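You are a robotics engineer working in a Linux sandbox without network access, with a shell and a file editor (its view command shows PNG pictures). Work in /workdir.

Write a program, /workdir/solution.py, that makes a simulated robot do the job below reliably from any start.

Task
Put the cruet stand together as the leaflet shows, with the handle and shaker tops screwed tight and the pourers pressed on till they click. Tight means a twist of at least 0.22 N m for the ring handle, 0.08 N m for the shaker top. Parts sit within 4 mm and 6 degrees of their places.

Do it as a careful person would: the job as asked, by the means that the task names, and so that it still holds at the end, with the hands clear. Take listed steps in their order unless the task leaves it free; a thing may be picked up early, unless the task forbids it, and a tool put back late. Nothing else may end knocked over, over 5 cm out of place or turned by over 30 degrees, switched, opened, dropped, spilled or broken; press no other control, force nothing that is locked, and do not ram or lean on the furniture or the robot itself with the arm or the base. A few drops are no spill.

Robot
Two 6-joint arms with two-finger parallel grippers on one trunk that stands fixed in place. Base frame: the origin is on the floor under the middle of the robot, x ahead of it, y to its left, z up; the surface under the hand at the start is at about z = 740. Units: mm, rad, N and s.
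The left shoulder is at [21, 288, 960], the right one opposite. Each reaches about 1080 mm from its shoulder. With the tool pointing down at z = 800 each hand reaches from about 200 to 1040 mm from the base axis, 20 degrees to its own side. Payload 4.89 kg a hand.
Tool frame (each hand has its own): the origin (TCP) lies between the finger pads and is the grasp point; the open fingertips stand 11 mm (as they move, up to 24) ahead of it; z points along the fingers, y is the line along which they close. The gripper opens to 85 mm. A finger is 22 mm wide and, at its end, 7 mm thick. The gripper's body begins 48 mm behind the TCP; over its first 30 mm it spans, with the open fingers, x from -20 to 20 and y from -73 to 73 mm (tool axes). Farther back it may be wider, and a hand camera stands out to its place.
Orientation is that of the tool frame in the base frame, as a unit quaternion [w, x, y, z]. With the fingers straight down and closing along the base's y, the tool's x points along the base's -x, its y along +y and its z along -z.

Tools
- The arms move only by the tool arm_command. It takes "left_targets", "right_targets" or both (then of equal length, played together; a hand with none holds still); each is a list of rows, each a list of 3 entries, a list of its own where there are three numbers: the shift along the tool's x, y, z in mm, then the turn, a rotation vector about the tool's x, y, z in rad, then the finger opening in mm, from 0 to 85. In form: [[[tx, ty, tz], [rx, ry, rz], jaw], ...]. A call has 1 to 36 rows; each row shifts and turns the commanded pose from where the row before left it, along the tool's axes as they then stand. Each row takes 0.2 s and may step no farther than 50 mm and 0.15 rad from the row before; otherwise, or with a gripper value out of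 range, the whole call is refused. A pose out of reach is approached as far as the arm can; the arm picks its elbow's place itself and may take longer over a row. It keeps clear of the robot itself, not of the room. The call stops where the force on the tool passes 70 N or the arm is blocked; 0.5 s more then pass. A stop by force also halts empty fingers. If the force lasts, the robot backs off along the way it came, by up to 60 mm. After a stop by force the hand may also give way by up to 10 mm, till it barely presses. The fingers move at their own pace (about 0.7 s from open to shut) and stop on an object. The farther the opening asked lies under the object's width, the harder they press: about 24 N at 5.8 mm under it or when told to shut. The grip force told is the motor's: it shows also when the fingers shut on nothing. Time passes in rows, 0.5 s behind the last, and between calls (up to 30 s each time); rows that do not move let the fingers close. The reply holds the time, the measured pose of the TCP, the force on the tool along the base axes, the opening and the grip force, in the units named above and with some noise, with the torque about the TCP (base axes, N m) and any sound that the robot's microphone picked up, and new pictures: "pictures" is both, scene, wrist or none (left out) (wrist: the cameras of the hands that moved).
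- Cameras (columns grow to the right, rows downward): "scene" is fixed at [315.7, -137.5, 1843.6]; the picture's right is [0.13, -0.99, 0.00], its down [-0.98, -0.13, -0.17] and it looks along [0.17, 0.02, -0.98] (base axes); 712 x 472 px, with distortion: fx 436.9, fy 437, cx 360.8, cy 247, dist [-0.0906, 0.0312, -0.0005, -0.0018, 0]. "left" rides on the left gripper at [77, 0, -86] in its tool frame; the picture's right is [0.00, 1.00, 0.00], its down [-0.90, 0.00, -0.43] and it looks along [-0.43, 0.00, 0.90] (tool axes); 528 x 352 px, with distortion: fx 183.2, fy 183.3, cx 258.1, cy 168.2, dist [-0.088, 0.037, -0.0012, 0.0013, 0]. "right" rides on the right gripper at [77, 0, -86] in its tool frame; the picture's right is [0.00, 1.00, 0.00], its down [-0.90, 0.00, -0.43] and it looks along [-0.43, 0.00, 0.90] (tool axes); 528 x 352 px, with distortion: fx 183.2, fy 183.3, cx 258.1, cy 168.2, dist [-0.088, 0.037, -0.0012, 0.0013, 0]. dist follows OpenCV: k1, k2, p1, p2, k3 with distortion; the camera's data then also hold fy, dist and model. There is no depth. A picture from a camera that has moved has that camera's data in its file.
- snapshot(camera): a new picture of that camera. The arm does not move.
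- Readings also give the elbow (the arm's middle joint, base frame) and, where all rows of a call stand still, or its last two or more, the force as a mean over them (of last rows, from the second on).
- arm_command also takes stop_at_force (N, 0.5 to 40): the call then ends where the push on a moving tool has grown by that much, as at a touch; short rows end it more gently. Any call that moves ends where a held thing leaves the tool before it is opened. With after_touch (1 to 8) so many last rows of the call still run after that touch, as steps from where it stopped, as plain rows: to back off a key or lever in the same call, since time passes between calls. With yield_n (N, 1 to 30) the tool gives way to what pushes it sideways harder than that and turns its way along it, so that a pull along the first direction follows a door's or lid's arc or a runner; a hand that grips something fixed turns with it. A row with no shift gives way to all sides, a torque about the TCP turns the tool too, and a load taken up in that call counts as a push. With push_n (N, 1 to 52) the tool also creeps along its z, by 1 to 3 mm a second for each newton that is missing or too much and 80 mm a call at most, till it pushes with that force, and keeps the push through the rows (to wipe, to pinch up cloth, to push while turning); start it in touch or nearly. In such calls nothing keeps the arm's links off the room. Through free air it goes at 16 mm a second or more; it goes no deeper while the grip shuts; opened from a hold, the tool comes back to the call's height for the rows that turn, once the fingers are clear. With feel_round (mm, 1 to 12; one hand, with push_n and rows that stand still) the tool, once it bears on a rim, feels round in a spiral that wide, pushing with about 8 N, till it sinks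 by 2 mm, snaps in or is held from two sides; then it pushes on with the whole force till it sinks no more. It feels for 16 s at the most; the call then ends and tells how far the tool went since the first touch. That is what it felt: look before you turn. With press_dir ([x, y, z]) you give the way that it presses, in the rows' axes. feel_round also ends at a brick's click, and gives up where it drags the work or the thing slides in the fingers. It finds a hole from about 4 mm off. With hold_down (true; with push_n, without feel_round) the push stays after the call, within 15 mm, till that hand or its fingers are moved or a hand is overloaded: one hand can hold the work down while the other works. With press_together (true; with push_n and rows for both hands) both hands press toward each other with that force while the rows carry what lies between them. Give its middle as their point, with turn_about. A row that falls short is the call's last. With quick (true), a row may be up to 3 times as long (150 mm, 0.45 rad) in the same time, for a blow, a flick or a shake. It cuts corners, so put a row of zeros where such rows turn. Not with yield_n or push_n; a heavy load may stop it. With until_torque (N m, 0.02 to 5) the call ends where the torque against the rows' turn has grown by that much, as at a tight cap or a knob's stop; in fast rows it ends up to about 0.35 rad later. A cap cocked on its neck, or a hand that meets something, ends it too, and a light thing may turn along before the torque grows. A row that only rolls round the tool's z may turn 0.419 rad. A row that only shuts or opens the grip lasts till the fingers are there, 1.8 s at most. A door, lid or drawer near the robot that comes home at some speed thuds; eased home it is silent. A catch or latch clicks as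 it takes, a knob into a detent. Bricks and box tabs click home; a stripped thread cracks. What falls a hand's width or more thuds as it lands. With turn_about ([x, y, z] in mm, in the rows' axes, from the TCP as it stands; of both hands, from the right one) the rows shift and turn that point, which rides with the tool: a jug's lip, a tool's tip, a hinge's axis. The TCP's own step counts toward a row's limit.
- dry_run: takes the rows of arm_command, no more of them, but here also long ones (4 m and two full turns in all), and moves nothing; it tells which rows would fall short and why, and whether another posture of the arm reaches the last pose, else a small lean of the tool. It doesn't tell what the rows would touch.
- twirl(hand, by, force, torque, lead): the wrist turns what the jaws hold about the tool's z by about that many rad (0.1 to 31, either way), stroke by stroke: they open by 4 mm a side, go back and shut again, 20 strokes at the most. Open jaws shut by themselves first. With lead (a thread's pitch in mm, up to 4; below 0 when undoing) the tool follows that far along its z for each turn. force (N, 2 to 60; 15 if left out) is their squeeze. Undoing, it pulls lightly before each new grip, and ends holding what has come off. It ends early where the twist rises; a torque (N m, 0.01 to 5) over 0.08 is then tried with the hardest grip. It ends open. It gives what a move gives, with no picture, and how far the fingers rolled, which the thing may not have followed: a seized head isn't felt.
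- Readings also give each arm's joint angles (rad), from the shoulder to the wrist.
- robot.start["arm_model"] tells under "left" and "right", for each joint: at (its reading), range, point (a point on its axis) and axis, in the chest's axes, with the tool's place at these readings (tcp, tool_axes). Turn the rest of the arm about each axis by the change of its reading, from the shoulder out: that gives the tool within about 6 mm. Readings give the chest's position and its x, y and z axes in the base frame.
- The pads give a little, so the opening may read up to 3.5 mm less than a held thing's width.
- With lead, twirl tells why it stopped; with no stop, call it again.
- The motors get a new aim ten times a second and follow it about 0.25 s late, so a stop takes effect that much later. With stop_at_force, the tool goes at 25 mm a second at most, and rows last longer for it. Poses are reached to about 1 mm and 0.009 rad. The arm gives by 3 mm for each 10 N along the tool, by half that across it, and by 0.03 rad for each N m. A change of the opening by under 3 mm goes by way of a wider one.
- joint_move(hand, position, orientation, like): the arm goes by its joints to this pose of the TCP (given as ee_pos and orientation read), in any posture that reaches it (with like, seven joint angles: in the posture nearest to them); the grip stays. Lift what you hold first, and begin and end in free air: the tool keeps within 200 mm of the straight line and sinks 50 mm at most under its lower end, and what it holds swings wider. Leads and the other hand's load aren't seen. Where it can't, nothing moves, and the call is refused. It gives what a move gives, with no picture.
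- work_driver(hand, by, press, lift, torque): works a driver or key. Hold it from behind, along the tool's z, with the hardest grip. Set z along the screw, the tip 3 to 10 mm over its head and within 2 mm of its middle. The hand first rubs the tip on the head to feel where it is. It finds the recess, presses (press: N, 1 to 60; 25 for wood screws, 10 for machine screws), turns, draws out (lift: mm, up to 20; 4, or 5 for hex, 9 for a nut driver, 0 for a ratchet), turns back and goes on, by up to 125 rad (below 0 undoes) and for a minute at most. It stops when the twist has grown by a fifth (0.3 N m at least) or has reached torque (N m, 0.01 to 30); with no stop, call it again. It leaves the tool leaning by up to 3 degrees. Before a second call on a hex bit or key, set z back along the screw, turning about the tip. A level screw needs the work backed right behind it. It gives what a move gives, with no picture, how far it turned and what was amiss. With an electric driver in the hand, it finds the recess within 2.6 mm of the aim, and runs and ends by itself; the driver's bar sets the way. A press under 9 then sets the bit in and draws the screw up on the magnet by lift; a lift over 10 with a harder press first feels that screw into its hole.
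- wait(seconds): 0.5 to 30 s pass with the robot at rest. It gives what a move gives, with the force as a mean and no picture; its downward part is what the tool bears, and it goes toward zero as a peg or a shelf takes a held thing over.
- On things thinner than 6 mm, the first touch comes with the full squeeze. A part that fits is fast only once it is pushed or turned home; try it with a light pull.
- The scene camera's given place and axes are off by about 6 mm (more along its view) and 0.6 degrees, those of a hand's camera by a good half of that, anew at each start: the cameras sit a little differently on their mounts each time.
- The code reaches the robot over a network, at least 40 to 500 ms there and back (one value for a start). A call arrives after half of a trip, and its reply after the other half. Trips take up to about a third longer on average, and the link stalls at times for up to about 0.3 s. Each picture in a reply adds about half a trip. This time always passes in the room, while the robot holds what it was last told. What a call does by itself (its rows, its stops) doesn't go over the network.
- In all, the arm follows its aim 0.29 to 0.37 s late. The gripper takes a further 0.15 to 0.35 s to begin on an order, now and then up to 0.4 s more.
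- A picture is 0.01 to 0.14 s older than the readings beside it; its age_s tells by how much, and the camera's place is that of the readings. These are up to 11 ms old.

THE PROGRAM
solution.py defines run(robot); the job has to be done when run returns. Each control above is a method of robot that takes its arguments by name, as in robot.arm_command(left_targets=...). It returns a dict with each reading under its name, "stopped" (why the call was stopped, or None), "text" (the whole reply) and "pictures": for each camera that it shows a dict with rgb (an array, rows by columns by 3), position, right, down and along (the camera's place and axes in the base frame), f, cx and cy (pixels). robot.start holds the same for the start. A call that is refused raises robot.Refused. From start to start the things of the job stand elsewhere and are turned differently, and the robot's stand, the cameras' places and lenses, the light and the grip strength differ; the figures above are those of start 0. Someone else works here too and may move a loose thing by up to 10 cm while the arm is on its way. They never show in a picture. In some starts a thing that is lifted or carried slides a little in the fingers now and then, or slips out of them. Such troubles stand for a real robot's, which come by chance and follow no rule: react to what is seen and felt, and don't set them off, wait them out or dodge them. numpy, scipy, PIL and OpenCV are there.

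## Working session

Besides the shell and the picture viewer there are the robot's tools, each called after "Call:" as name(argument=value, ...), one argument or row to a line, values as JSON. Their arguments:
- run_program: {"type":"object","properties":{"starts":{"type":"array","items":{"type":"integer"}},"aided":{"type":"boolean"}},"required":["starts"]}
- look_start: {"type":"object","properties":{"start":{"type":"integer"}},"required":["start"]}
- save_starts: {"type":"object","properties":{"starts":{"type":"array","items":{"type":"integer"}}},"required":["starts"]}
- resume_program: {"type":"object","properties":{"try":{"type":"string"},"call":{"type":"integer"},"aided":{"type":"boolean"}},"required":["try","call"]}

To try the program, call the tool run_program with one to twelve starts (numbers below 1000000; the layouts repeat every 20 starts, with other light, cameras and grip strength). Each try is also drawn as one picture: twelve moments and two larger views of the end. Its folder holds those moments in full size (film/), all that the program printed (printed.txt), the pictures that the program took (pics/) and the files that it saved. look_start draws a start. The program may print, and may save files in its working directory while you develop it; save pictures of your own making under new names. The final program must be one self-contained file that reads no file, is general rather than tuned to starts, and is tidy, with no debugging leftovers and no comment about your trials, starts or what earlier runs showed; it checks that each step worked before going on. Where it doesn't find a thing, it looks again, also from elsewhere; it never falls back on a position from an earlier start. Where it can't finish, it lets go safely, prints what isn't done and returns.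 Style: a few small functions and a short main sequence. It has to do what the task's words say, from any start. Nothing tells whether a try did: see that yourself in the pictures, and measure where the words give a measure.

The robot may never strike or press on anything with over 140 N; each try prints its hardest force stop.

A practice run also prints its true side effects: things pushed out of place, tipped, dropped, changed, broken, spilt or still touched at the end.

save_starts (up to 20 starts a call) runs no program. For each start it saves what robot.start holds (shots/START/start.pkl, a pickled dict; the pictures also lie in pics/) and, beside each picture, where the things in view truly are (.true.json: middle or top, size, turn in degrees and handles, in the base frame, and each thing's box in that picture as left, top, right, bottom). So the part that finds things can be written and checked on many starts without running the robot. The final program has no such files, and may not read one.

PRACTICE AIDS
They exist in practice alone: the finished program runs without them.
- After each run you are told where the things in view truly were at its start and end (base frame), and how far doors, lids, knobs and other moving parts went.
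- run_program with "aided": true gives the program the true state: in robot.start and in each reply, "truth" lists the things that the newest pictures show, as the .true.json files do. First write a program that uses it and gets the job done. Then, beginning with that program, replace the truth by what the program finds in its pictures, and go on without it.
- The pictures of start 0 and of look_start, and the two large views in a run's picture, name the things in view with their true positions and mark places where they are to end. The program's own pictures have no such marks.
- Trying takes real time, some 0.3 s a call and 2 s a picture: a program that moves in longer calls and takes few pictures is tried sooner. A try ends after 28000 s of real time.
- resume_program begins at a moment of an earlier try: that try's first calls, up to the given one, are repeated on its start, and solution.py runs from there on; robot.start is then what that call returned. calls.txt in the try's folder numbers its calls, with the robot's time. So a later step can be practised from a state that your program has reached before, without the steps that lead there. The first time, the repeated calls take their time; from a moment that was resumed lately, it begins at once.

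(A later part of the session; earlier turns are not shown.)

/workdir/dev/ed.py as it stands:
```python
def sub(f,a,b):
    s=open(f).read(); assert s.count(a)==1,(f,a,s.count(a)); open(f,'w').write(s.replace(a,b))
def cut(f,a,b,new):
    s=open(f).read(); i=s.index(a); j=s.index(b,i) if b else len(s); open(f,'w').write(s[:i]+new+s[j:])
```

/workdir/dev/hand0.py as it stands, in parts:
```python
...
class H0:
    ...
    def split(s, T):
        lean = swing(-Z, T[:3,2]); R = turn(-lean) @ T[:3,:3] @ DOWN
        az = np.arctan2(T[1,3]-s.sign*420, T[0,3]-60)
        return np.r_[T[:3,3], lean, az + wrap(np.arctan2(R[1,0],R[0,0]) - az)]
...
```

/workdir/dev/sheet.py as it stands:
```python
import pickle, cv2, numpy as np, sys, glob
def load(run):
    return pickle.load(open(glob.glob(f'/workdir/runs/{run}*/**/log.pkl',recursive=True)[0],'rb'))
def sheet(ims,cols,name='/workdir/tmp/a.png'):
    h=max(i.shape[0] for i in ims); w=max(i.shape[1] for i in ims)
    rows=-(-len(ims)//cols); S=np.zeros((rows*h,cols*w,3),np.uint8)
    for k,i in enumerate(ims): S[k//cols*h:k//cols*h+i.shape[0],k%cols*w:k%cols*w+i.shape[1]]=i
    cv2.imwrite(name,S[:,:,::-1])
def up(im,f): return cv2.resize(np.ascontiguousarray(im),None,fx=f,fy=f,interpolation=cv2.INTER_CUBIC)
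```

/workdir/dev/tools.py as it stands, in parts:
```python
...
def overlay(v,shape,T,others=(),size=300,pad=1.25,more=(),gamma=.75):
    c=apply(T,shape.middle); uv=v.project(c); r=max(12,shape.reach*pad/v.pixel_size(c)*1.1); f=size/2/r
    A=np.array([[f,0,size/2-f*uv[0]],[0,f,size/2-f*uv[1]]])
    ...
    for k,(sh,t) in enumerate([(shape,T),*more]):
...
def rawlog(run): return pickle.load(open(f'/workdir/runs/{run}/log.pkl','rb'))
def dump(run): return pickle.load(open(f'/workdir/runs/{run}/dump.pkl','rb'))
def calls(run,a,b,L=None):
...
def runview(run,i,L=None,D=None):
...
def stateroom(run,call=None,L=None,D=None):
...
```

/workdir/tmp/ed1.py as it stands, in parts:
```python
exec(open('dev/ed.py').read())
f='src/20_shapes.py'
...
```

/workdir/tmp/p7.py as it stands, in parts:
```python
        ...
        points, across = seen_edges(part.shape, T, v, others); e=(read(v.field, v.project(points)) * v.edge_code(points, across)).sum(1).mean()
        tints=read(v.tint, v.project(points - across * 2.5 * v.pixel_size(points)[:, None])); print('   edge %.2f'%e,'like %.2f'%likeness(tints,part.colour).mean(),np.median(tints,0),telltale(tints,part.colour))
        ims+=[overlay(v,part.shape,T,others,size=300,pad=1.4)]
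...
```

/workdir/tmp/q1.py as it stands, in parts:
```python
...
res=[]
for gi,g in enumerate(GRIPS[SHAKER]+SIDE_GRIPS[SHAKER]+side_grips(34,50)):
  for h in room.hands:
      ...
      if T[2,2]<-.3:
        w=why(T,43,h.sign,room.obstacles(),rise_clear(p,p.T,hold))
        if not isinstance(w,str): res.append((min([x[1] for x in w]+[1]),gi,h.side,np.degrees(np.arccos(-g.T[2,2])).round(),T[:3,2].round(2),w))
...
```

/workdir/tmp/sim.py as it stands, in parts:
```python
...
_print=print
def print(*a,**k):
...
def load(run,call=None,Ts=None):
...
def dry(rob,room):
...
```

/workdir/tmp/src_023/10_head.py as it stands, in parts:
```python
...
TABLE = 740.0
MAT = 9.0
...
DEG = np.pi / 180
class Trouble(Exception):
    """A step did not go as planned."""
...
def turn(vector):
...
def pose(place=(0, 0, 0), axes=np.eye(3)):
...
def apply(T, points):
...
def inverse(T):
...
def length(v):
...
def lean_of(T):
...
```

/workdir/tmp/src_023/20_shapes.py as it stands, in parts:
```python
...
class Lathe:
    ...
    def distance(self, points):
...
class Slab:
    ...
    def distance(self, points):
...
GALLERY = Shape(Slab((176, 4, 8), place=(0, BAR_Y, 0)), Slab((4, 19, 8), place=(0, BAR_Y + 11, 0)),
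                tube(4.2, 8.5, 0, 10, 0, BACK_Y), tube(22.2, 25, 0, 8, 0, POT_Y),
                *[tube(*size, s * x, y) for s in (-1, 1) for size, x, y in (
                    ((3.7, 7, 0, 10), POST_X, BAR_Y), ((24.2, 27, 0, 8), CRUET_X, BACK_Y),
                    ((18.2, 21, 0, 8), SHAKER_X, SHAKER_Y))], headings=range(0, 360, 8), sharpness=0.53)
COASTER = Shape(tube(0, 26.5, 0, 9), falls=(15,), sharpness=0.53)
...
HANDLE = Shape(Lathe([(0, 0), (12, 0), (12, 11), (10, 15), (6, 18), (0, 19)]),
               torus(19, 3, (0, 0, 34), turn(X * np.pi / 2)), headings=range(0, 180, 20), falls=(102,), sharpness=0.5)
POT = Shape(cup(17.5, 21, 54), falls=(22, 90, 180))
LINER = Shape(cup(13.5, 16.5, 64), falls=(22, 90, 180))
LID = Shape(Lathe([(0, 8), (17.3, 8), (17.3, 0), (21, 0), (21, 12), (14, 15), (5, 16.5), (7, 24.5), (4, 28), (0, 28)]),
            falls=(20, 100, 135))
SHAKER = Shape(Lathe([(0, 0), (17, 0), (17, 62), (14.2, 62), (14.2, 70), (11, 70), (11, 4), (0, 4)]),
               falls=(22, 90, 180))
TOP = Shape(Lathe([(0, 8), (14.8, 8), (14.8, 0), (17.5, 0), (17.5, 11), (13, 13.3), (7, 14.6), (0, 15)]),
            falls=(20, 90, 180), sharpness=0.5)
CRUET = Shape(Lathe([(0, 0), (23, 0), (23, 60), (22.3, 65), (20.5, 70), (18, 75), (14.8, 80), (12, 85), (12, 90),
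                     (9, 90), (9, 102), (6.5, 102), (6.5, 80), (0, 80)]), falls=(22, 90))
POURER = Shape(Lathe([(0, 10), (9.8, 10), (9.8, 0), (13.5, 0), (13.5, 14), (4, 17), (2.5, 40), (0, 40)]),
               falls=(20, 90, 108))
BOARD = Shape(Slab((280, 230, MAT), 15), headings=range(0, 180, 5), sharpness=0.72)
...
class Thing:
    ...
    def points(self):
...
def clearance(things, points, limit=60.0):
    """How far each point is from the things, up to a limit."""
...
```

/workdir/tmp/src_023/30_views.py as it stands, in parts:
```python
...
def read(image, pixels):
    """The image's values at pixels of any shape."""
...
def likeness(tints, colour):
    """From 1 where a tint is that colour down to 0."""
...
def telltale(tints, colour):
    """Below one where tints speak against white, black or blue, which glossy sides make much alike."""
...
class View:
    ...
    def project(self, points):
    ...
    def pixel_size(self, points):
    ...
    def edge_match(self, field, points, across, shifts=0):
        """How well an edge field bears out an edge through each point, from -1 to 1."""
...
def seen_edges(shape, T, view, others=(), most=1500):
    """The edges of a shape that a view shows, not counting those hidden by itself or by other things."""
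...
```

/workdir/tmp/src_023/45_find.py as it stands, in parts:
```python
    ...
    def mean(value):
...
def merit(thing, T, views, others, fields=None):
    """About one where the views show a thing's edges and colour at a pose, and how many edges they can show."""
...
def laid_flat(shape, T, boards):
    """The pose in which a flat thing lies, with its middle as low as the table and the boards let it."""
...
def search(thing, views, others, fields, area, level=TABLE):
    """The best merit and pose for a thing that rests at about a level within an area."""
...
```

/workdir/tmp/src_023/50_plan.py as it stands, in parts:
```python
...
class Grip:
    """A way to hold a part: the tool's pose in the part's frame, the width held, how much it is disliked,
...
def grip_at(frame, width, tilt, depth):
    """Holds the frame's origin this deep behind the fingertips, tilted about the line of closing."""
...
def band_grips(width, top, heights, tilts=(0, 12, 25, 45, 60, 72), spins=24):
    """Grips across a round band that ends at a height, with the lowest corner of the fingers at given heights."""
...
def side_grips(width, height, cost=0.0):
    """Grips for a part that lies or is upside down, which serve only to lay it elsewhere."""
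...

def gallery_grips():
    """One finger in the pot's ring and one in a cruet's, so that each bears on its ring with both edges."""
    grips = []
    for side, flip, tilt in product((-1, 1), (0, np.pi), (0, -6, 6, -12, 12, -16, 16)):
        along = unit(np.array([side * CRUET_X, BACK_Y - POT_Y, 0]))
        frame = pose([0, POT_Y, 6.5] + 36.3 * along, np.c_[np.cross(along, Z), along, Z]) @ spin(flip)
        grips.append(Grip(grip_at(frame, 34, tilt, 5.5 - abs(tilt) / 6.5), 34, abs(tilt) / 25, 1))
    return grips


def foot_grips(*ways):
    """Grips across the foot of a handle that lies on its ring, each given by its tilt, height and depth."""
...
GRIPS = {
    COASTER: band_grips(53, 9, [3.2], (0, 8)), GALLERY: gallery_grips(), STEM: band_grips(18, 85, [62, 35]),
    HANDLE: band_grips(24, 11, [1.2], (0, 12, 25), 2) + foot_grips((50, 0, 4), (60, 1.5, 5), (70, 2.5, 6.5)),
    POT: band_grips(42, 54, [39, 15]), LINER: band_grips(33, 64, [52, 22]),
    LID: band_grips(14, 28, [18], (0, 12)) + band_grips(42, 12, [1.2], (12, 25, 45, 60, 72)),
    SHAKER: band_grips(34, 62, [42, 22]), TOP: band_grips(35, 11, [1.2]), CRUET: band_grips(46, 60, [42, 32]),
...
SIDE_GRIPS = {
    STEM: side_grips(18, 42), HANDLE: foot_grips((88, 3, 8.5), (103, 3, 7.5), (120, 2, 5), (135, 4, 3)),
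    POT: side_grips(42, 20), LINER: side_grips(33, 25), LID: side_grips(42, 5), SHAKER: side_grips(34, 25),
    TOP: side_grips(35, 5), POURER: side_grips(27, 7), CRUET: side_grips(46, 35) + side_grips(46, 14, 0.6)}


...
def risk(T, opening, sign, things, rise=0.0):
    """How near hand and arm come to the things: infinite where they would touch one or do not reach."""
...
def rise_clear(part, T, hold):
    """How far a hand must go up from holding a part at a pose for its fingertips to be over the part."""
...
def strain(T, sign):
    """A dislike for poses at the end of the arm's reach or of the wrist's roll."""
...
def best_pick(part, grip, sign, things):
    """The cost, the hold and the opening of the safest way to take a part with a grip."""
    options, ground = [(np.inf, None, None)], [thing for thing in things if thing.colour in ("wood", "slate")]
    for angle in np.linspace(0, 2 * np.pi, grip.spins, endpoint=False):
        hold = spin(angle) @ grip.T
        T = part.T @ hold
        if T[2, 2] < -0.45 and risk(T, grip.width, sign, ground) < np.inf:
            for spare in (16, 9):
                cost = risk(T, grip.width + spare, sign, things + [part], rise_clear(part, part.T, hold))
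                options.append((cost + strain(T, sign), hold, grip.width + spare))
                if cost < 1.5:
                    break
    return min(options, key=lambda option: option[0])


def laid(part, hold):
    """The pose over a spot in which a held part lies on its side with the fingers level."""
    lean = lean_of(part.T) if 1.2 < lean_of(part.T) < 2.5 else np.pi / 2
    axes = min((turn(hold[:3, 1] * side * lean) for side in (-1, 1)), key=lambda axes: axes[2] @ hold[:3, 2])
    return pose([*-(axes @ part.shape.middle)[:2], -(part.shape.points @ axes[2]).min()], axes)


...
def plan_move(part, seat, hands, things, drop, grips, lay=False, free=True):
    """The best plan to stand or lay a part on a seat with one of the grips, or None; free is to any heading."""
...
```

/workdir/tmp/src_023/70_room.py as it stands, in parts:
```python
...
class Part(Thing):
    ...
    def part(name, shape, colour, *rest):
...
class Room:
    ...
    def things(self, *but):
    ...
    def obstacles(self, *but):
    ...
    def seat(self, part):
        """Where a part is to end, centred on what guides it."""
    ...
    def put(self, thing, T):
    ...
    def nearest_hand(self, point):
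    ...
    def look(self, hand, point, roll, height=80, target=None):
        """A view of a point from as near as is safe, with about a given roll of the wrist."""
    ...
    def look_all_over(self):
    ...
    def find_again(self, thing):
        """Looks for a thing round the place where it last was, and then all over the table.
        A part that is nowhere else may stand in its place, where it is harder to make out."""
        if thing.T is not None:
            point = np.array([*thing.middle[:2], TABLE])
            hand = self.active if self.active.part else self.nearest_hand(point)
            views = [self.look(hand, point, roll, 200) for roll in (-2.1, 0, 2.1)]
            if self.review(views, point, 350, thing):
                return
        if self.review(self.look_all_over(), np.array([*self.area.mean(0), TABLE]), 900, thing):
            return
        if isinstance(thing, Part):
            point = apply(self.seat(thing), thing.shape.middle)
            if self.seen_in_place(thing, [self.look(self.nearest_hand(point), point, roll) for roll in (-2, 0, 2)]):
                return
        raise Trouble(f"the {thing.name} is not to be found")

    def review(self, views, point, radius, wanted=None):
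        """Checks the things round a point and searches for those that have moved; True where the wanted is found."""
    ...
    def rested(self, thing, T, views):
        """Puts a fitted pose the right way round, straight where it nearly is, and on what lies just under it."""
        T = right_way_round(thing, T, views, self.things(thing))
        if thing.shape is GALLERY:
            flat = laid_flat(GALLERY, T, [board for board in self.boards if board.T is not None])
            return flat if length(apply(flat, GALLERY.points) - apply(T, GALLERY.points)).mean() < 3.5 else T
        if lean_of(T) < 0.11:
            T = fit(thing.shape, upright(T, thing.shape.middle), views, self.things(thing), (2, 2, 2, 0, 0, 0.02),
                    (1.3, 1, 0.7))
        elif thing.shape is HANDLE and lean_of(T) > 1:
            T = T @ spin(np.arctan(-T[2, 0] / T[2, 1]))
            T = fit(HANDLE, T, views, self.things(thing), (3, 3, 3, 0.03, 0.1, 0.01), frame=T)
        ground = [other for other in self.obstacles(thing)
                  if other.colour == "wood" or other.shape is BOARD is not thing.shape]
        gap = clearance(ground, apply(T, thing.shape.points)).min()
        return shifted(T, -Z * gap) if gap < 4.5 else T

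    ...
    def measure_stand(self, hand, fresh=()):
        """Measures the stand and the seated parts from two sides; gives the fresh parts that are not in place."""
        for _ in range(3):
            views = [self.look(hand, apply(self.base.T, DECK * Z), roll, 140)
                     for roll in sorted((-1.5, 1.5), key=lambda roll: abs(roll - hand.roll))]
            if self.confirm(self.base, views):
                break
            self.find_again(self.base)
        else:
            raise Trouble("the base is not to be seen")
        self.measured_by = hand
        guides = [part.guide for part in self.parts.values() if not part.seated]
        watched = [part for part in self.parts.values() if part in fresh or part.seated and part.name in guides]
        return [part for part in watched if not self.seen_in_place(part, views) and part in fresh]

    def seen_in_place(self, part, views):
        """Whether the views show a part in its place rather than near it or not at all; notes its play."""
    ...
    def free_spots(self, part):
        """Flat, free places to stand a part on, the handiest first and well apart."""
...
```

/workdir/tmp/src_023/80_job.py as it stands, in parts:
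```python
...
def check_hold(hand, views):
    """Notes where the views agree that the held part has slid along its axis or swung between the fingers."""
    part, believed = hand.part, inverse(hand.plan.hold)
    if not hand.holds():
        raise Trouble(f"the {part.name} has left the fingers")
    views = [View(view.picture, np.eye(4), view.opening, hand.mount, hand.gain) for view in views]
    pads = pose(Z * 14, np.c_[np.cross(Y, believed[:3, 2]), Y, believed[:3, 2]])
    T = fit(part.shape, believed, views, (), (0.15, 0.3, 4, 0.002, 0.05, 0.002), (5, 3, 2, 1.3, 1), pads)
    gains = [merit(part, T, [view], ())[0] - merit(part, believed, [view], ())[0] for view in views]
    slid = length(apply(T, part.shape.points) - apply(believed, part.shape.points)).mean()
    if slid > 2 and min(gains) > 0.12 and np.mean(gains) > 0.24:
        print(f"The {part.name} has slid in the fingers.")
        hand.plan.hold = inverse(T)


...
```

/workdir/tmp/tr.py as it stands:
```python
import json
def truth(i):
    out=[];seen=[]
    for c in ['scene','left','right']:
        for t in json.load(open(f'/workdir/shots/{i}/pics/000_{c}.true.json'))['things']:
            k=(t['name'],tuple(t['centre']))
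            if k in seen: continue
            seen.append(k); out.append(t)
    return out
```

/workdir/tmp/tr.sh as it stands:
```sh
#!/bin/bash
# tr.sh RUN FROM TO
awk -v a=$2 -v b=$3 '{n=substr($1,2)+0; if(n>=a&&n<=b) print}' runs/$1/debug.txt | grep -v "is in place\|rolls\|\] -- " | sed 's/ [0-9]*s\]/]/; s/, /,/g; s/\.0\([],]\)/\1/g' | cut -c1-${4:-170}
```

```bash
cd /workdir; cat > tmp/e1.py <<'E'
exec(open('dev/ed.py').read())
f='src/50_plan.py'
sub(f,'''def gallery_grips():''','''def end_grips(shape):
    """Grips from end to end of a part that lies against something."""
    frame = pose(shape.middle, turn(X * np.pi / 2))
    return [Grip(grip_at(frame, shape.height, 0, depth), shape.height, 2.5 - depth / 5) for depth in (5, 0, -4)]


def gallery_grips():''')
sub(f,'''    HANDLE: band_grips(24, 11, [1.2], (0, 12, 25), 2) + foot_grips((50, 0, 4), (60, 1.5, 5), (70, 2.5, 6.5)),
''','''    HANDLE: band_grips(24, 11, [1.2], (0, 12, 25), 2) + foot_grips((50, 0, 4), (60, 1.5, 5), (70, 2.5, 6.5))
    + [Grip(grip_at(pose(Z * 34), 6, tilt, 11), 6, 2.5 + abs(tilt) / 50, 2) for tilt in (0, -25, 25)],
''')
sub(f,'''    POT: side_grips(42, 20), LINER: side_grips(33, 25), LID: side_grips(42, 5), SHAKER: side_grips(34, 25),
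    TOP: side_grips(35, 5), POURER: side_grips(27, 7), CRUET: side_grips(46, 35) + side_grips(46, 14, 0.6)}
''','''    POT: side_grips(42, 20) + end_grips(POT), LINER: side_grips(33, 25) + end_grips(LINER), LID: side_grips(42, 5),
    SHAKER: side_grips(34, 25) + end_grips(SHAKER), TOP: side_grips(35, 5), POURER: side_grips(27, 7),
    CRUET: side_grips(46, 35) + side_grips(46, 14, 0.6)}
''')
sub(f,'''            for spare in (16, 9):
                cost = risk(T, grip.width + spare, sign, things + [part], rise_clear(part, part.T, hold))
                options.append((cost + strain(T, sign), hold, grip.width + spare))
''','''            for opening in (min(85, grip.width + 16), grip.width + 9):
                cost = risk(T, opening, sign, things + [part], rise_clear(part, part.T, hold))
                options.append((cost + strain(T, sign), hold, opening))
''')
sub(f,'''    axes = min((turn(hold[:3, 1] * side * lean) for side in (-1, 1)), key=lambda axes: axes[2] @ hold[:3, 2])
''','''    about = hold[:3, 1] if abs(hold[2, 1]) < 0.5 else hold[:3, 0]
    axes = min((turn(about * side * lean) for side in (-1, 1)), key=lambda axes: axes[2] @ hold[:3, 2])
''')
E
python3 tmp/e1.py; cat > tmp/q3.py <<'E'
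__name__='x'
exec(open('tmp/sim.py').read())
rob,room=load('023_start13',494)
p=room.parts['pepper shaker']; p.T[2,3]=757; p.T[:2,3]+=[-3,-1]
dry(rob,room)
rob,room=load('023_start14',150)
dry(rob,room)
E
python3 tmp/q3.py; cat > tmp/q2.py <<'E'
exec(open('dev/tools.py').read())
run='023_start3'; L=rawlog(run)
calls(run,93,104,L); print(L[101][1]['right_targets'][:3])
E
python3 tmp/q2.py; tmp/tr.sh 023_start3 75 125; grep -h "o 6\|o 5" /dev/null
```

```text
Trouble: no hand can get at the pepper shaker. Trouble: no hand can get at the pepper shaker. Trouble: no hand can get at the pepper shaker. Trouble: no hand can get at the pepper shaker. GAVE UP no hand can get at the pepper shaker | 41 calls 15 pics 68 s; cpu 16
 liner(0) r t45; Standing the green pourer on a free spot.  green pourer(107) r t60; | 364 calls 94 pics 649 s; cpu 77
93 r 1 j85 {'pictures': 'wrist'} [438.5, 387.5, 831.0] roll 0.11 F [0.5, 0.0, -0.5] M [-0.04, -0.01, 0.03] o 84.9 
94 r 20 j69  [438.9, 388.6, 802.1] roll -1.38 F [-0.3, 0.3, 0.0] M [0.01, 0.02, -0.02] o 69.1 
95 r 1 j69 {'pictures': 'wrist'} [439.0, 388.7, 802.3] roll -1.38 F [0.5, -0.1, -0.4] M [0.02, -0.01, 0.01] o 69.1 
96 r 1 j69  [438.5, 386.4, 806.4] roll -1.39 F [0.9, 0.2, -0.4] M [0.02, 0.02, 0.0] o 69.1 
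97 r 1 j69  [438.2, 385.2, 805.2] roll -1.39 F [-0.3, -0.2, 0.1] M [0.01, 0.0, 0.01] o 69.1 
98 r 1 j69  [438.7, 385.6, 806.1] roll -1.39 F [0.4, 1.1, -0.1] M [0.01, 0.02, 0.01] o 69.1 
99 r 9 j69 {'stop_at_force': 8} [439.0, 384.8, 773.6] roll -1.40 F [-0.7, 0.2, -0.1] M [-0.03, 0.0, -0.05] o 69.1 
100 r 1 j69  [438.8, 386.1, 772.7] roll -1.39 F [0.1, -1.1, 0.1] M [-0.01, -0.02, 0.01] o 69.1 
101 r 2 j0  [438.1, 385.3, 774.0] roll -1.39 F [-2.4, -2.7, 5.3] M [-0.09, 0.04, -0.01] o 2.8 ): the force on the tool passed its limit at 70 N (t
102 r 1 j0  [438.5, 385.8, 773.7] roll -1.39 F [-0.4, 0.3, 0.5] M [-0.02, -0.01, -0.04] o 0.0 
103 r 2 j9  [438.5, 385.9, 774.6] roll -1.39 F [0.4, 0.9, 1.6] M [-0.03, -0.01, 0.02] o 10.2 
104 r 4 j9  [439.8, 386.9, 804.3] roll -1.39 F [0.3, 0.5, 0.2] M [0.0, 0.0, 0.0] o 10.2 
[[[0.0, 0.0, 0.0], [0.0, 0.0, 0.0], 0.0], [[0.0, 0.0, 0.0], [0.0, 0.0, 0.0], 0.0]]
[77]   before err [0.6,-0.3,-0.5] tilt 1 lean 0.5
[80]   lowered [0.8,-0.9,0.3] F [0.9,0,0.4]
[86]   confirm base True [426,183.8,816.5] lean 0.0 merit [[1.06,659],[1,661]] err [-0,-0.2,0.5] tilt 0
[86]   stand left coaster off [-0,0,0]  err [-0.2,0.7,0.5] tilt 0
[86] pick right coaster [440.5,387.6,751.8] lean 9 left tilt 8 w53/69
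[90]   confirm right coaster True [440.7,388.1,750.5] lean 11.9 merit [[1.09,74],[1.25,70]] err [0.7,0.1,0.5] tilt 14
[90]   picked False opening 68.7
[90] Standing the right coaster on a free spot.
[90] pick right coaster [440.7,388.1,750.5] lean 12 right tilt 8 w53/69
[95]   confirm right coaster True [440,387.7,751.6] lean 9.0 merit [[0.48,72],[0.38,75]] err [-0,-0.3,1.6] tilt 14
[95]   find False [('right coaster',([440,388,752],9))]
[95]   confirm right coaster True [439.8,387.5,751.9] lean 7.2 merit [[0.48,72],[0.4,74]] err [-0.2,-0.5,1.9] tilt 14
[101] Trouble: the right hand was stopped: stopped in row 1 (right hand): the force on the tool passed its limit at 70 N (the readings are from after the stop); the comma
[111]   find True [('right coaster',([424,377,744],0))]
[115]   confirm base True [426.1,183.7,816.5] lean 0.0 merit [[1.04,658],[0.99,662]] err [0.1,-0.3,0.5] tilt 0
[115]   stand left coaster off [0,0,0]  err [-0,0.7,0.5] tilt 0
[115] pick right coaster [423.5,377.3,744.5] lean 0 left tilt 8 w53/69
[120]   confirm right coaster True [423.2,377.9,744.5] lean 0.0 merit [[1.02,73],[1.07,71]] err [0.2,-0.1,0.5] tilt 0
[125]   picked True opening 52.5
```

```bash
cd /workdir; cat > tmp/q2.py <<'E'
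exec(open('dev/tools.py').read())
run='023_start3'; L=rawlog(run); D=dump(run)
room=stateroom(run,90,L,D); p=room.parts['right coaster']
fits=[(n,T) for n,name,T in D['fits'] if name=='right coaster' and n<100]
ims=[]
for i in range(87,96):
    if L[i][2]['pictures']:
        v=runview(run,i,L,D); T=[T for n,T in fits if n>=i][0]
        ims.append(overlay(v,COASTER,T,size=300,pad=1.8)); print(i,v.side,merit(p,T,[v],room.things(p)), merit(p,fits[0][1],[v],room.things(p)))
        P,A=seen_edges(COASTER,fits[0][1],v); print('  edge',v.edge_match(v.field,P,A).mean(), np.median(read(v.tint,v.project(P-A*2.5)),0))
print([t for t in v.truth if 'coaster' in t['name']]); print([ (b.T[:3,3]) for b in room.boards])
sheet(ims,4)
E
python3 tmp/q2.py; grep -i "hardest\|force" runs/023_start3/calls.txt | head -3
```

```text
88 left (np.float64(1.0929361581802368), 74) (np.float64(1.0929361581802368), 74)
  edge 0.657534 [0.27 0.52 4.8 ]
90 left (np.float64(1.2473046779632568), 70) (np.float64(1.2473046779632568), 70)
  edge 0.75551015 [0.28 0.53 4.66]
93 right (np.float64(0.47876330084815627), 72) (np.float64(0.5074361954413621), 72)
  edge 0.62603843 [0.28 0.5  4.3 ]
95 right (np.float64(0.3834121877531484), 75) (np.float64(0.34184736871975857), 74)
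  edge 0.44034472 [0.28 0.51 4.23]
[{'name': 'cork coaster', 'centre': [470.0, 146.0, 764.0], 'size': [53.0, 53.0, 9.0], 'yaw': -62.0, 'tilt': 0, 'foot_top_z': [760.0, 769.0]}, {'name': 'cork coaster', 'centre': [440.0, 388.0, 750.0], 'size': [53.0, 53.0, 9.0], 'yaw': 82.0, 'tilt': 14, 'foot_top_z': [739.0, 762.0]}]
[array([616.01, -50.07, 740.  ]), array([592.45, 466.84, 740.  ])]
```

View /workdir/tmp/a.png

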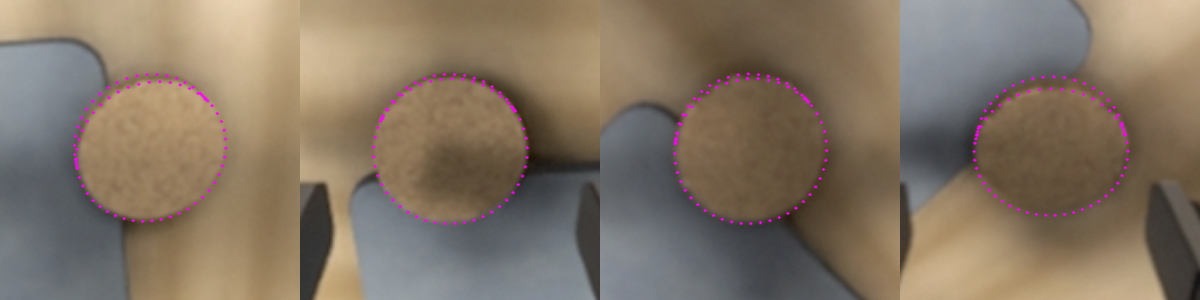

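```bash
cd /workdir; cat > tmp/e1.py <<'E'
exec(open('dev/ed.py').read())
sub('src/50_plan.py','band_grips(53, 9, [3.2], (0, 8))','band_grips(53, 9, [1.4, 3.2], (0, 8))')
sub('src/70_room.py','''        if thing.shape is GALLERY:
            flat = laid_flat(GALLERY, T, [board for board in self.boards if board.T is not None])
            return flat if length(apply(flat, GALLERY.points) - apply(T, GALLERY.points)).mean() < 3.5 else T
''','''        if thing.shape in (GALLERY, COASTER):
            flat = laid_flat(thing.shape, T, [board for board in self.boards if board.T is not None])
            if length(apply(flat, thing.shape.points) - apply(T, thing.shape.points)).mean() < 3.5:
                return flat
        if thing.shape is GALLERY:
            return T
''')
E
python3 tmp/e1.py; sed -i 's/GRIPS\[SHAKER\]+SIDE_GRIPS\[SHAKER\]+side_grips(34,50)/end_grips(SHAKER)/; s/w=why(T,43/w=why(T,79/' tmp/q1.py; python3 tmp/q1.py
cat > tmp/q2.py <<'E'
exec(open('dev/tools.py').read())
for run in sorted(glob.glob('runs/02[23]_*')):
    run=run[5:]
    try: L=rawlog(run); D=dump(run)
    except Exception as e: continue
    for n,name,T in D['fits']:
        if name in('right coaster','left coaster'):
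            room=stateroom(run,n,L,D) if n>=min(D['states']) else None
            if room is None: continue
            F=laid_flat(COASTER,T,room.boards); c=apply(F,COASTER.middle)
            ts=[t for k in range(n-3,n+1) for t in (L[k][2].get('truth') or []) if 'coaster' in t['name'] and length(np.array(t['centre'])-c)<10]
            if ts and (ts[-1]['tilt']>0 or lean_of(F)>.01): print(run,n,'fit %.1f'%(lean_of(T)/DEG),'flat %.1f'%(lean_of(F)/DEG),'true',ts[-1]['tilt'],(c-ts[-1]['centre']).round(1),length(apply(F,COASTER.points)-apply(T,COASTER.points)).mean().round(1))
E
python3 tmp/q2.py
```

```text
[1066.05 -112.11  757.05]
(-21.0, 2, 'right', np.float64(90.0), array([ 0.62,  0.32, -0.71]), [('leaflet', -21.0, [-7.0, 64.0, -38.0])])
(-22.3, 1, 'right', np.float64(90.0), array([ 0.62,  0.32, -0.71]), [('leaflet', -22.3, [-7.0, 64.0, -38.0])])
(-24.0, 0, 'right', np.float64(90.0), array([ 0.62,  0.32, -0.71]), [('leaflet', -24.0, [-7.0, 64.0, -38.0])])
(-25.3, 2, 'right', np.float64(90.0), array([ 0.77,  0.4 , -0.5 ]), [('table', -17.2, [83.0, 0.0, -100.0]), ('leaflet', -15.9, [-7.0, 64.0, -38.0]), ('board', -2.3, [98.0, 20.0, -242.0]), ('green cruet', -25.3, [122.0, -60.0, -409.0])])
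(-27.0, 1, 'right', np.float64(90.0), array([ 0.77,  0.4 , -0.5 ]), [('table', -19.2, [83.0, 0.0, -100.0]), ('leaflet', -17.6, [-7.0, 64.0, -38.0]), ('board', -4.4, [98.0, 20.0, -242.0]), ('green cruet', -27.0, [124.0, -60.0, -409.0])])
(-28.2, 0, 'right', np.float64(90.0), array([ 0.77,  0.4 , -0.5 ]), [('table', -21.7, [83.0, 0.0, -100.0]), ('leaflet', -19.6, [-7.0, 64.0, -38.0]), ('board', -6.9, [98.0, 20.0, -242.0]), ('green cruet', -28.2, [127.0, -60.0, -409.0])])
6
022_start10 46 fit 14.0 flat 12.7 true 14 [ 0.4  0.4 -0.6] 0.5
022_start10 91 fit 11.8 flat 10.5 true 11 [0.2 0.3 0.3] 0.6
022_start15 71 fit 11.2 flat 10.9 true 12 [-0.1  0.4 -0.5] 0.1
022_start15 75 fit 11.5 flat 11.2 true 12 [ 0.3  0.5 -0.3] 0.1
023_start10 46 fit 13.6 flat 13.2 true 14 [ 0.6  0.5 -0.4] 0.1
023_start10 93 fit 12.2 flat 10.5 true 11 [0.4 0.1 0.3] 0.8
023_start14 70 fit 12.9 flat 12.2 true 14 [0.3 0.2 0.1] 0.3
023_start3 46 fit 17.9 flat 15.8 true 18 [-0.3  0.  -0.2] 0.8
023_start3 90 fit 11.9 flat 12.2 true 14 [0.7 0.1 0.1] 0.4
023_start3 95 fit 9.0 flat 12.2 true 14 [-0.  -0.3  0.1] 1.6
023_start3 95 fit 7.2 flat 12.2 true 14 [-0.2 -0.5  0.1] 2.1
```

```bash
cd /workdir; cat tmp/p4.py; tmp/tr.sh 023_start3 365 392; tmp/tr.sh 023_start16 300 325
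```

```text
exec(open('/workdir/dev/tools.py').read().replace("exec(compile(open(_f).read(),","exec(compile(open(_f).read().replace('        if part.miss(T[:3, 3] - seat) > 4 or','        globals()[\"LAST\"]=worth(T),part.miss(T[:3,3]-seat)\\n        if part.miss(T[:3, 3] - seat) > 4 or'),"))
import re,collections
def trial(room,part,views):
    T=part.T; part.T=room.seat(part); r=room.seen_in_place(part,views); part.T=T; return '%.2f/%.1f'%LAST+'*'*(not r)
R=collections.defaultdict(lambda:([],[]))
for run in sys.argv[1].split(','):
    L=rawlog(run); D=dump(run); txt=open(f'runs/{run}/debug.txt').read(); done=set()
    for m in re.finditer(r'\[(\d+) \d+s\]   stand (.*?) off .*?\] (amiss)?',txt):
        n,name=int(m[1]),m[2]
        if name in done: continue
        done.add(name)
        room=stateroom(run,n,L,D); part=room.parts[name]; part.seated=True; room.put(room.base,[T for k,nm,T in D['fits'] if nm=='base' and k<=n][-1])
        views=[runview(run,k,L,D) for k in range(n-3,n+1) if L[k][2]['pictures']][-2:]
        R[name][0].append(trial(room,part,views)); part.T=room.seat(part)
        nxt=[p for p in room.parts.values() if not p.seated]
        if nxt: R[nxt[0].name][1].append(trial(room,nxt[0],views))
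for k,(a,b) in R.items(): print(k,'IN',*a,' ABSENT',*b)
[366]   before err [0,-0,0.1] tilt 0 lean 0.1
[369]   lowered [0.3,0.5,0.1] F [0,0.5,-0.2]
[375]   confirm base True [426.2,182.7,816.5] lean 0.0 merit [[0.92,305],[0.91,357]] err [0.2,-0.3,0.5] tilt 0
[375]   stand pepper shaker off [0,-0,0] amiss err [0.4,-0.8,-0] tilt 0
[375] The pepper shaker is not seen in its place; looking for it.
[382]   find False [('pepper shaker',([369,225,795],0))]
[300]   before err [0.1,-0,0.4] tilt 0 lean 0.1
[302]   lowered [-0.2,-0.5,0.4] F [-0.7,0.4,0.6]
[308]   confirm base True [617.1,145.7,816.5] lean 0.0 merit [[0.82,290],[0.9,287]] err [0.1,-0.3,0.5] tilt 0
[308]   stand pepper shaker off [-0,0,-0] amiss err [0.6,0.9,-0] tilt 0
[308] The pepper shaker is not seen in its place; looking for it.
[314]   find False [('pepper shaker',([591,80,795],0))]
```

```bash
cd /workdir; tmp/tr.sh 023_start3 382 430 | head -8; tmp/tr.sh 023_start16 314 370 | head -8; cat > tmp/q2.py <<'E'
exec(open('dev/tools.py').read())
ims=[]
for run,n in (('023_start3',375),('023_start16',308)):
    L=rawlog(run); D=dump(run); room=stateroom(run,n,L,D); p=room.parts['pepper shaker']; p.seated=True
    room.put(room.base,[T for k,nm,T in D['fits'] if nm=='base' and k<=n][-1]); T=room.seat(p)
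    for k in range(n-3,n+8):
        if L[k][2]['pictures']:
            v=runview(run,k,L,D); ims.append(overlay(v,SHAKER,T,room.things(p),size=240,pad=1.3))
            P,A=seen_edges(SHAKER,T,v,room.things(p)); t=read(v.tint,v.project(P-A*2.5*v.pixel_size(P)[:,None]))
            print(run,k,np.round(merit(p,T,[v],room.things(p)),2),'edge %.2f'%v.edge_match(v.field,P,A).mean(),np.median(t,0),'like %.2f'%likeness(t,'black').mean(),'tell %.2f'%telltale(t,'black'))
sheet(ims,5)
E
python3 tmp/q2.py
```

```text
[382]   find False [('pepper shaker',([369,225,795],0))]
[407]   find False [('pepper shaker',([369,225,795],0))]
[407] find cpu 26
[418]   confirm base True [426,183.3,816.5] lean 0.0 merit [[0.95,334],[0.91,389]] err [0,0.3,0.5] tilt 0
[418] pick salt top [403.4,-57.9,747.3] lean 0 left tilt 0 w35/51
[422]   confirm salt top True [403.2,-57.8,747.3] lean 0.0 merit [[1.23,52],[1.21,53]] err [0.2,0.2,0.3] tilt 0
[428]   picked True opening 35.0
[314]   find False [('pepper shaker',([591,80,795],0))]
[339]   find False [('pepper shaker',([591,80,795],0))]
[339] find cpu 25
[351]   confirm base True [616.9,146.1,816.5] lean 0.0 merit [[0.89,261],[0.85,301]] err [-0.1,0.1,0.5] tilt 0
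[351] pick salt top [865.3,-285.8,747.3] lean 0 right tilt 0 w35/51
[355]   confirm salt top True [865.2,-285.9,747.3] lean 0.0 merit [[1.39,52],[1.33,52]] err [0.2,0.1,0.3] tilt 0
[360]   picked True opening 35.0
[364]   before err [0.2,-0.5,-0.3] tilt 0 lean 0.2
023_start3 373 [ 0.05 93.  ] edge 0.25 [0.04 0.08 5.46] like 0.09 tell 0.30
023_start3 375 [ 0.84 95.  ] edge 0.56 [0.05 0.06 4.43] like 0.63 tell 1.00
023_start3 378 [  0.88 132.  ] edge 0.57 [0.02 0.02 3.75] like 0.79 tell 1.00
023_start3 380 [  0.85 137.  ] edge 0.55 [0.05 0.07 3.84] like 0.83 tell 1.00
023_start3 382 [  0.67 137.  ] edge 0.43 [0.02 0.04 4.17] like 0.75 tell 1.00
023_start16 306 [  0.68 127.  ] edge 0.57 [ 0.02 -0.    4.65] like 0.44 tell 0.76
023_start16 308 [ 0.13 93.  ] edge 0.45 [0.02 0.05 5.21] like 0.17 tell 0.30
023_start16 310 [  0.7 137. ] edge 0.45 [0.03 0.04 3.91] like 0.81 tell 1.00
023_start16 312 [  0.71 138.  ] edge 0.46 [0.06 0.08 4.12] like 0.78 tell 1.00
023_start16 314 [  0.85 134.  ] edge 0.55 [0.04 0.05 4.03] like 0.80 tell 1.00
```

View /workdir/tmp/a.png

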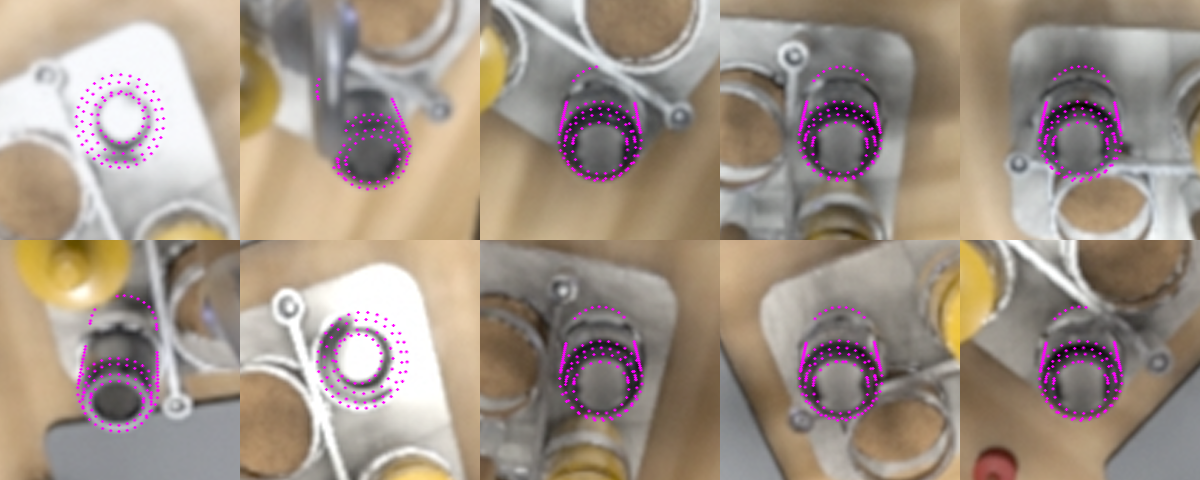

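```bash
cd /workdir; cat > tmp/e1.py <<'E'
exec(open('dev/ed.py').read())
f='src/70_room.py'
sub(f,'''        if self.review(self.look_all_over(), np.array([*self.area.mean(0), TABLE]), 900, thing):
            return
        if isinstance(thing, Part):
            point = apply(self.seat(thing), thing.shape.middle)
            if self.seen_in_place(thing, [self.look(self.nearest_hand(point), point, roll) for roll in (-2, 0, 2)]):
                return
        raise Trouble(f"the {thing.name} is not to be found")
''','''        if not (self.review(self.look_all_over(), np.array([*self.area.mean(0), TABLE]), 900, thing)
                or isinstance(thing, Part) and self.look_in_place(thing)):
            raise Trouble(f"the {thing.name} is not to be found")
''')
sub(f,'''        return [part for part in watched if not self.seen_in_place(part, views) and part in fresh]
''','''        doubted = [part for part in watched if not self.seen_in_place(part, views) and part in fresh]
        return [part for part in doubted if not self.look_in_place(part)]

    def look_in_place(self, part):
        """Whether close looks from three sides show a part in its place."""
        point = apply(self.seat(part), part.shape.middle)
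        return self.seen_in_place(part, [self.look(self.active, point, roll) for roll in (-2, 0, 2)])
''')
E
python3 tmp/e1.py; grep -A2 "has slid" runs/023_*/debug.txt -B1 | grep "before\|held\|slid" | sed 's/runs.023_//; s/.debug.txt//; s/ [0-9]*s\]/]/' | cut -c1-110; echo; echo big errors without correction; grep "before err" runs/023_*/debug.txt | python3 -c "
import sys,re
for l in sys.stdin:
    e=eval(re.search(r'err (\[.*?\])',l)[1])
    if sum(x*x for x in e)**.5>1.8: print(l.strip()[5:])"
```

```text
start10-[147]   before err [-0.4, -0.1, 3.3] tilt 1 lean 0.0
start10:[147] The gallery has slid in the fingers.
start10-[147]   held err [-0.1, -0.3, 0.8] tilt 1 lean 1.9
start10-[171]   before err [0.3, 0.3, -2.6] tilt 0 lean 0.2
start10:[171] The stem has slid in the fingers.
start10-[171]   held err [0.5, 0.2, -0.5] tilt 0 lean 0.6
start10-[597]   before err [0.1, 0.1, -0.3] tilt 0 lean 0.4
start10:[597] The green cruet has slid in the fingers.
start10-[597]   held err [0.2, 0.0, 1.8] tilt 0 lean 1.4
start11-[158]   before err [-0.6, 0.7, 0.2] tilt 0 lean 0.2
start11:[158] The ring handle has slid in the fingers.
start11-[158]   held err [-0.7, 0.4, -2.0] tilt 0 lean 0.6
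start11-[517]   before err [-0.5, -0.1, 0.0] tilt 0 lean 0.5
start11:[517] The red cruet has slid in the fingers.
start11-[517]   held err [-0.6, 0.1, 2.5] tilt 0 lean 0.9
start13-[263]   before err [0.6, 0.1, 2.1] tilt 0 lean 0.3
start13:[263] The liner has slid in the fingers.
start13-[263]   held err [0.3, -0.3, -0.3] tilt 0 lean 0.9
start16-[104]   before err [-0.0, -0.3, 2.3] tilt 1 lean 0.1
start16:[104] The gallery has slid in the fingers.
start16-[104]   held err [-0.0, -0.6, 0.3] tilt 1 lean 1.0
start16-[150]   before err [-0.4, 0.3, -0.5] tilt 0 lean 0.1
start16:[150] The ring handle has slid in the fingers.
start16-[150]   held err [-0.6, -0.3, -2.7] tilt 0 lean 1.0
start16-[220]   before err [1.3, -0.1, 6.1] tilt 0 lean 0.2
start16:[220] The pot has slid in the fingers.
start16-[220]   held err [1.6, 0.1, -1.9] tilt 0 lean 0.2
start17-[324]   before err [-0.4, 0.5, 0.1] tilt 1 lean 0.1
start17:[324] The liner has slid in the fingers.
start17-[324]   held err [1.8, -1.1, 0.3] tilt 1 lean 4.5
start17-[340]   before err [0.6, -0.1, 2.7] tilt 2 lean 0.2
start17:[340] The liner has slid in the fingers.
start17-[340]   held err [1.3, -0.5, -2.3] tilt 2 lean 1.6
start17-[506]   before  lean 0.2
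start17:[506] The pepper top has slid in the fingers.
start17-[506]   held  lean 0.3
start6-[148]   before err [-0.1, 0.4, -0.3] tilt 0 lean 0.3
start6:[148] The ring handle has slid in the fingers.
start6-[148]   held err [0.6, 0.6, -2.9] tilt 0 lean 1.3

big errors without correction
023_start10/debug.txt:[147 385s]   before err [-0.4, -0.1, 3.3] tilt 1 lean 0.0
023_start10/debug.txt:[171 460s]   before err [0.3, 0.3, -2.6] tilt 0 lean 0.2
023_start13/debug.txt:[263 758s]   before err [0.6, 0.1, 2.1] tilt 0 lean 0.3
023_start16/debug.txt:[104 266s]   before err [-0.0, -0.3, 2.3] tilt 1 lean 0.1
023_start16/debug.txt:[220 610s]   before err [1.3, -0.1, 6.1] tilt 0 lean 0.2
023_start17/debug.txt:[122 352s]   before err [-0.6, -0.3, 2.7] tilt 0 lean 0.3
023_start17/debug.txt:[340 1088s]   before err [0.6, -0.1, 2.7] tilt 2 lean 0.2
023_start9/debug.txt:[449 1385s]   before err [-0.1, -0.8, 3.5] tilt 1 lean 0.1
```

```bash
cd /workdir; cat > tmp/e1.py <<'E'
exec(open('dev/ed.py').read())
f='src/80_job.py'
sub(f,'''    slid = length(apply(T, part.shape.points) - apply(believed, part.shape.points)).mean()
''','''    slid = length((apply(plan.hold @ T, part.shape.points) - part.shape.points) * [1, 1, 0.65]).mean()
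''')
sub(f,'''    part, believed = hand.part, inverse(hand.plan.hold)
''','''    part, plan, believed = hand.part, hand.plan, inverse(hand.plan.hold)
''')
sub(f,'''        hand.plan.hold = inverse(T)
''','''        plan.hold = inverse(T)
''')
E
python3 tmp/e1.py; cat > tmp/mc.py <<'E'
__name__='x'
exec(open('tmp/sim.py').read())
rng=np.random.default_rng(int(sys.argv[2]))
def feasible(room,part):
    for lay,spot in product((False,True) if part.shape in SIDE_GRIPS else (False,),list(islice(room.free_spots(part),2))):
        grips=GRIPS[part.shape]+(SIDE_GRIPS[part.shape] if lay else [])
        plan=plan_move(part,spot,room.hands,room.obstacles(part),40,grips,lay)
        if plan: return 'lay' if lay else 'stand'
    return 'NONE'
out=[]
for rep in range(100):
  for run in sys.argv[1].split(','):
    S=dump(run)['states']; ks=[k for k in S if S[k]['at'] not in('gallery','left coaster','right coaster')]
    k=ks[rng.integers(len(ks))]; rob,room=load(run,k); part=room.parts[S[k]['at']]
    if part.seated or part.T is None: continue
    a=part.middle; b=room.seat(part)[:3,3]; f=rng.random()**3; c=a+(b-a)*f
    lean={HANDLE:102,LID:100,POURER:108,TOP:180}.get(part.shape,90)
    h=rng.random()*2*np.pi; R=turn(Z*h)@turn(X*lean*DEG); way=turn(Z*h)@X
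    others=[t for t in room.obstacles(part) if t.colour!='wood']
    def at(c,z): return pose([*(c-R@part.shape.middle)[:2],z-(part.shape.points@R[2]).min()],R)
    gap=lambda T: clearance(others,apply(T,part.shape.points)).min()
    z=TABLE+MAT*(clearance(room.boards,np.array([[c[0],c[1],744.]]))[0]<0)
    if gap(at(c,z+.3))<0: continue
    for s in range(int(rng.exponential(100 if lean==90 else 15))):
        if gap(at(c+way,z+.3))<0: break
        c=c+way
        if z>TABLE and clearance(room.boards,apply(at(c,TABLE+.3),part.shape.points)).min()>0: z=TABLE
    if (c[:2]<room.area[0]).any(): _print(run,k,part.name,'OFF TABLE',flush=True); continue
    part.T=at(c,z); near=min(others,key=lambda t:(t.distance(part.points).min() if t.shape is not BOARD or z==TABLE else 99))
    r=feasible(room,part); _print(run,k,part.name,c[:2].round(),r,near.name,near.distance(part.points).min().round(),flush=True)
    out.append((run,k,part.name,part.T,r)); pickle.dump(out,open(f'tmp/mc{sys.argv[2]}.pkl','wb'))
E
nohup timeout 2500 python3 tmp/mc.py 023_start1,023_start6,023_start8,023_start11,023_start16,023_start19,023_start3,023_start9,023_start10,023_start13,023_start17 1 > tmp/mc1.txt 2>&1 &
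sleep 45; cat tmp/mc1.txt; ./mk.sh dev/dbg.py
```

```text
023_start8 489 red cruet [ 677. -145.] stand base 12.0
023_start11 282 salt shaker [ 712. -209.] stand pepper top 6.0
023_start19 264 lid [506. -94.] stand red cruet 61.0
023_start3 555 green cruet [684. 118.] stand red pourer -0.0
023_start9 216 pot [ 760. -230.] stand red cruet 1.0
023_start10 184 ring handle [837. 169.] NONE base 8.0
023_start17 230 liner [752. -43.] stand salt top 8.0
023_start6 490 green cruet [ 875. -235.] stand board 0.0
023_start8 508 green pourer [506. -20.] stand base 46.0
023_start11 214 pot [ 703. -101.] stand salt shaker 2.0
023_start19 114 stem [678. 217.] NONE base 0.0
```

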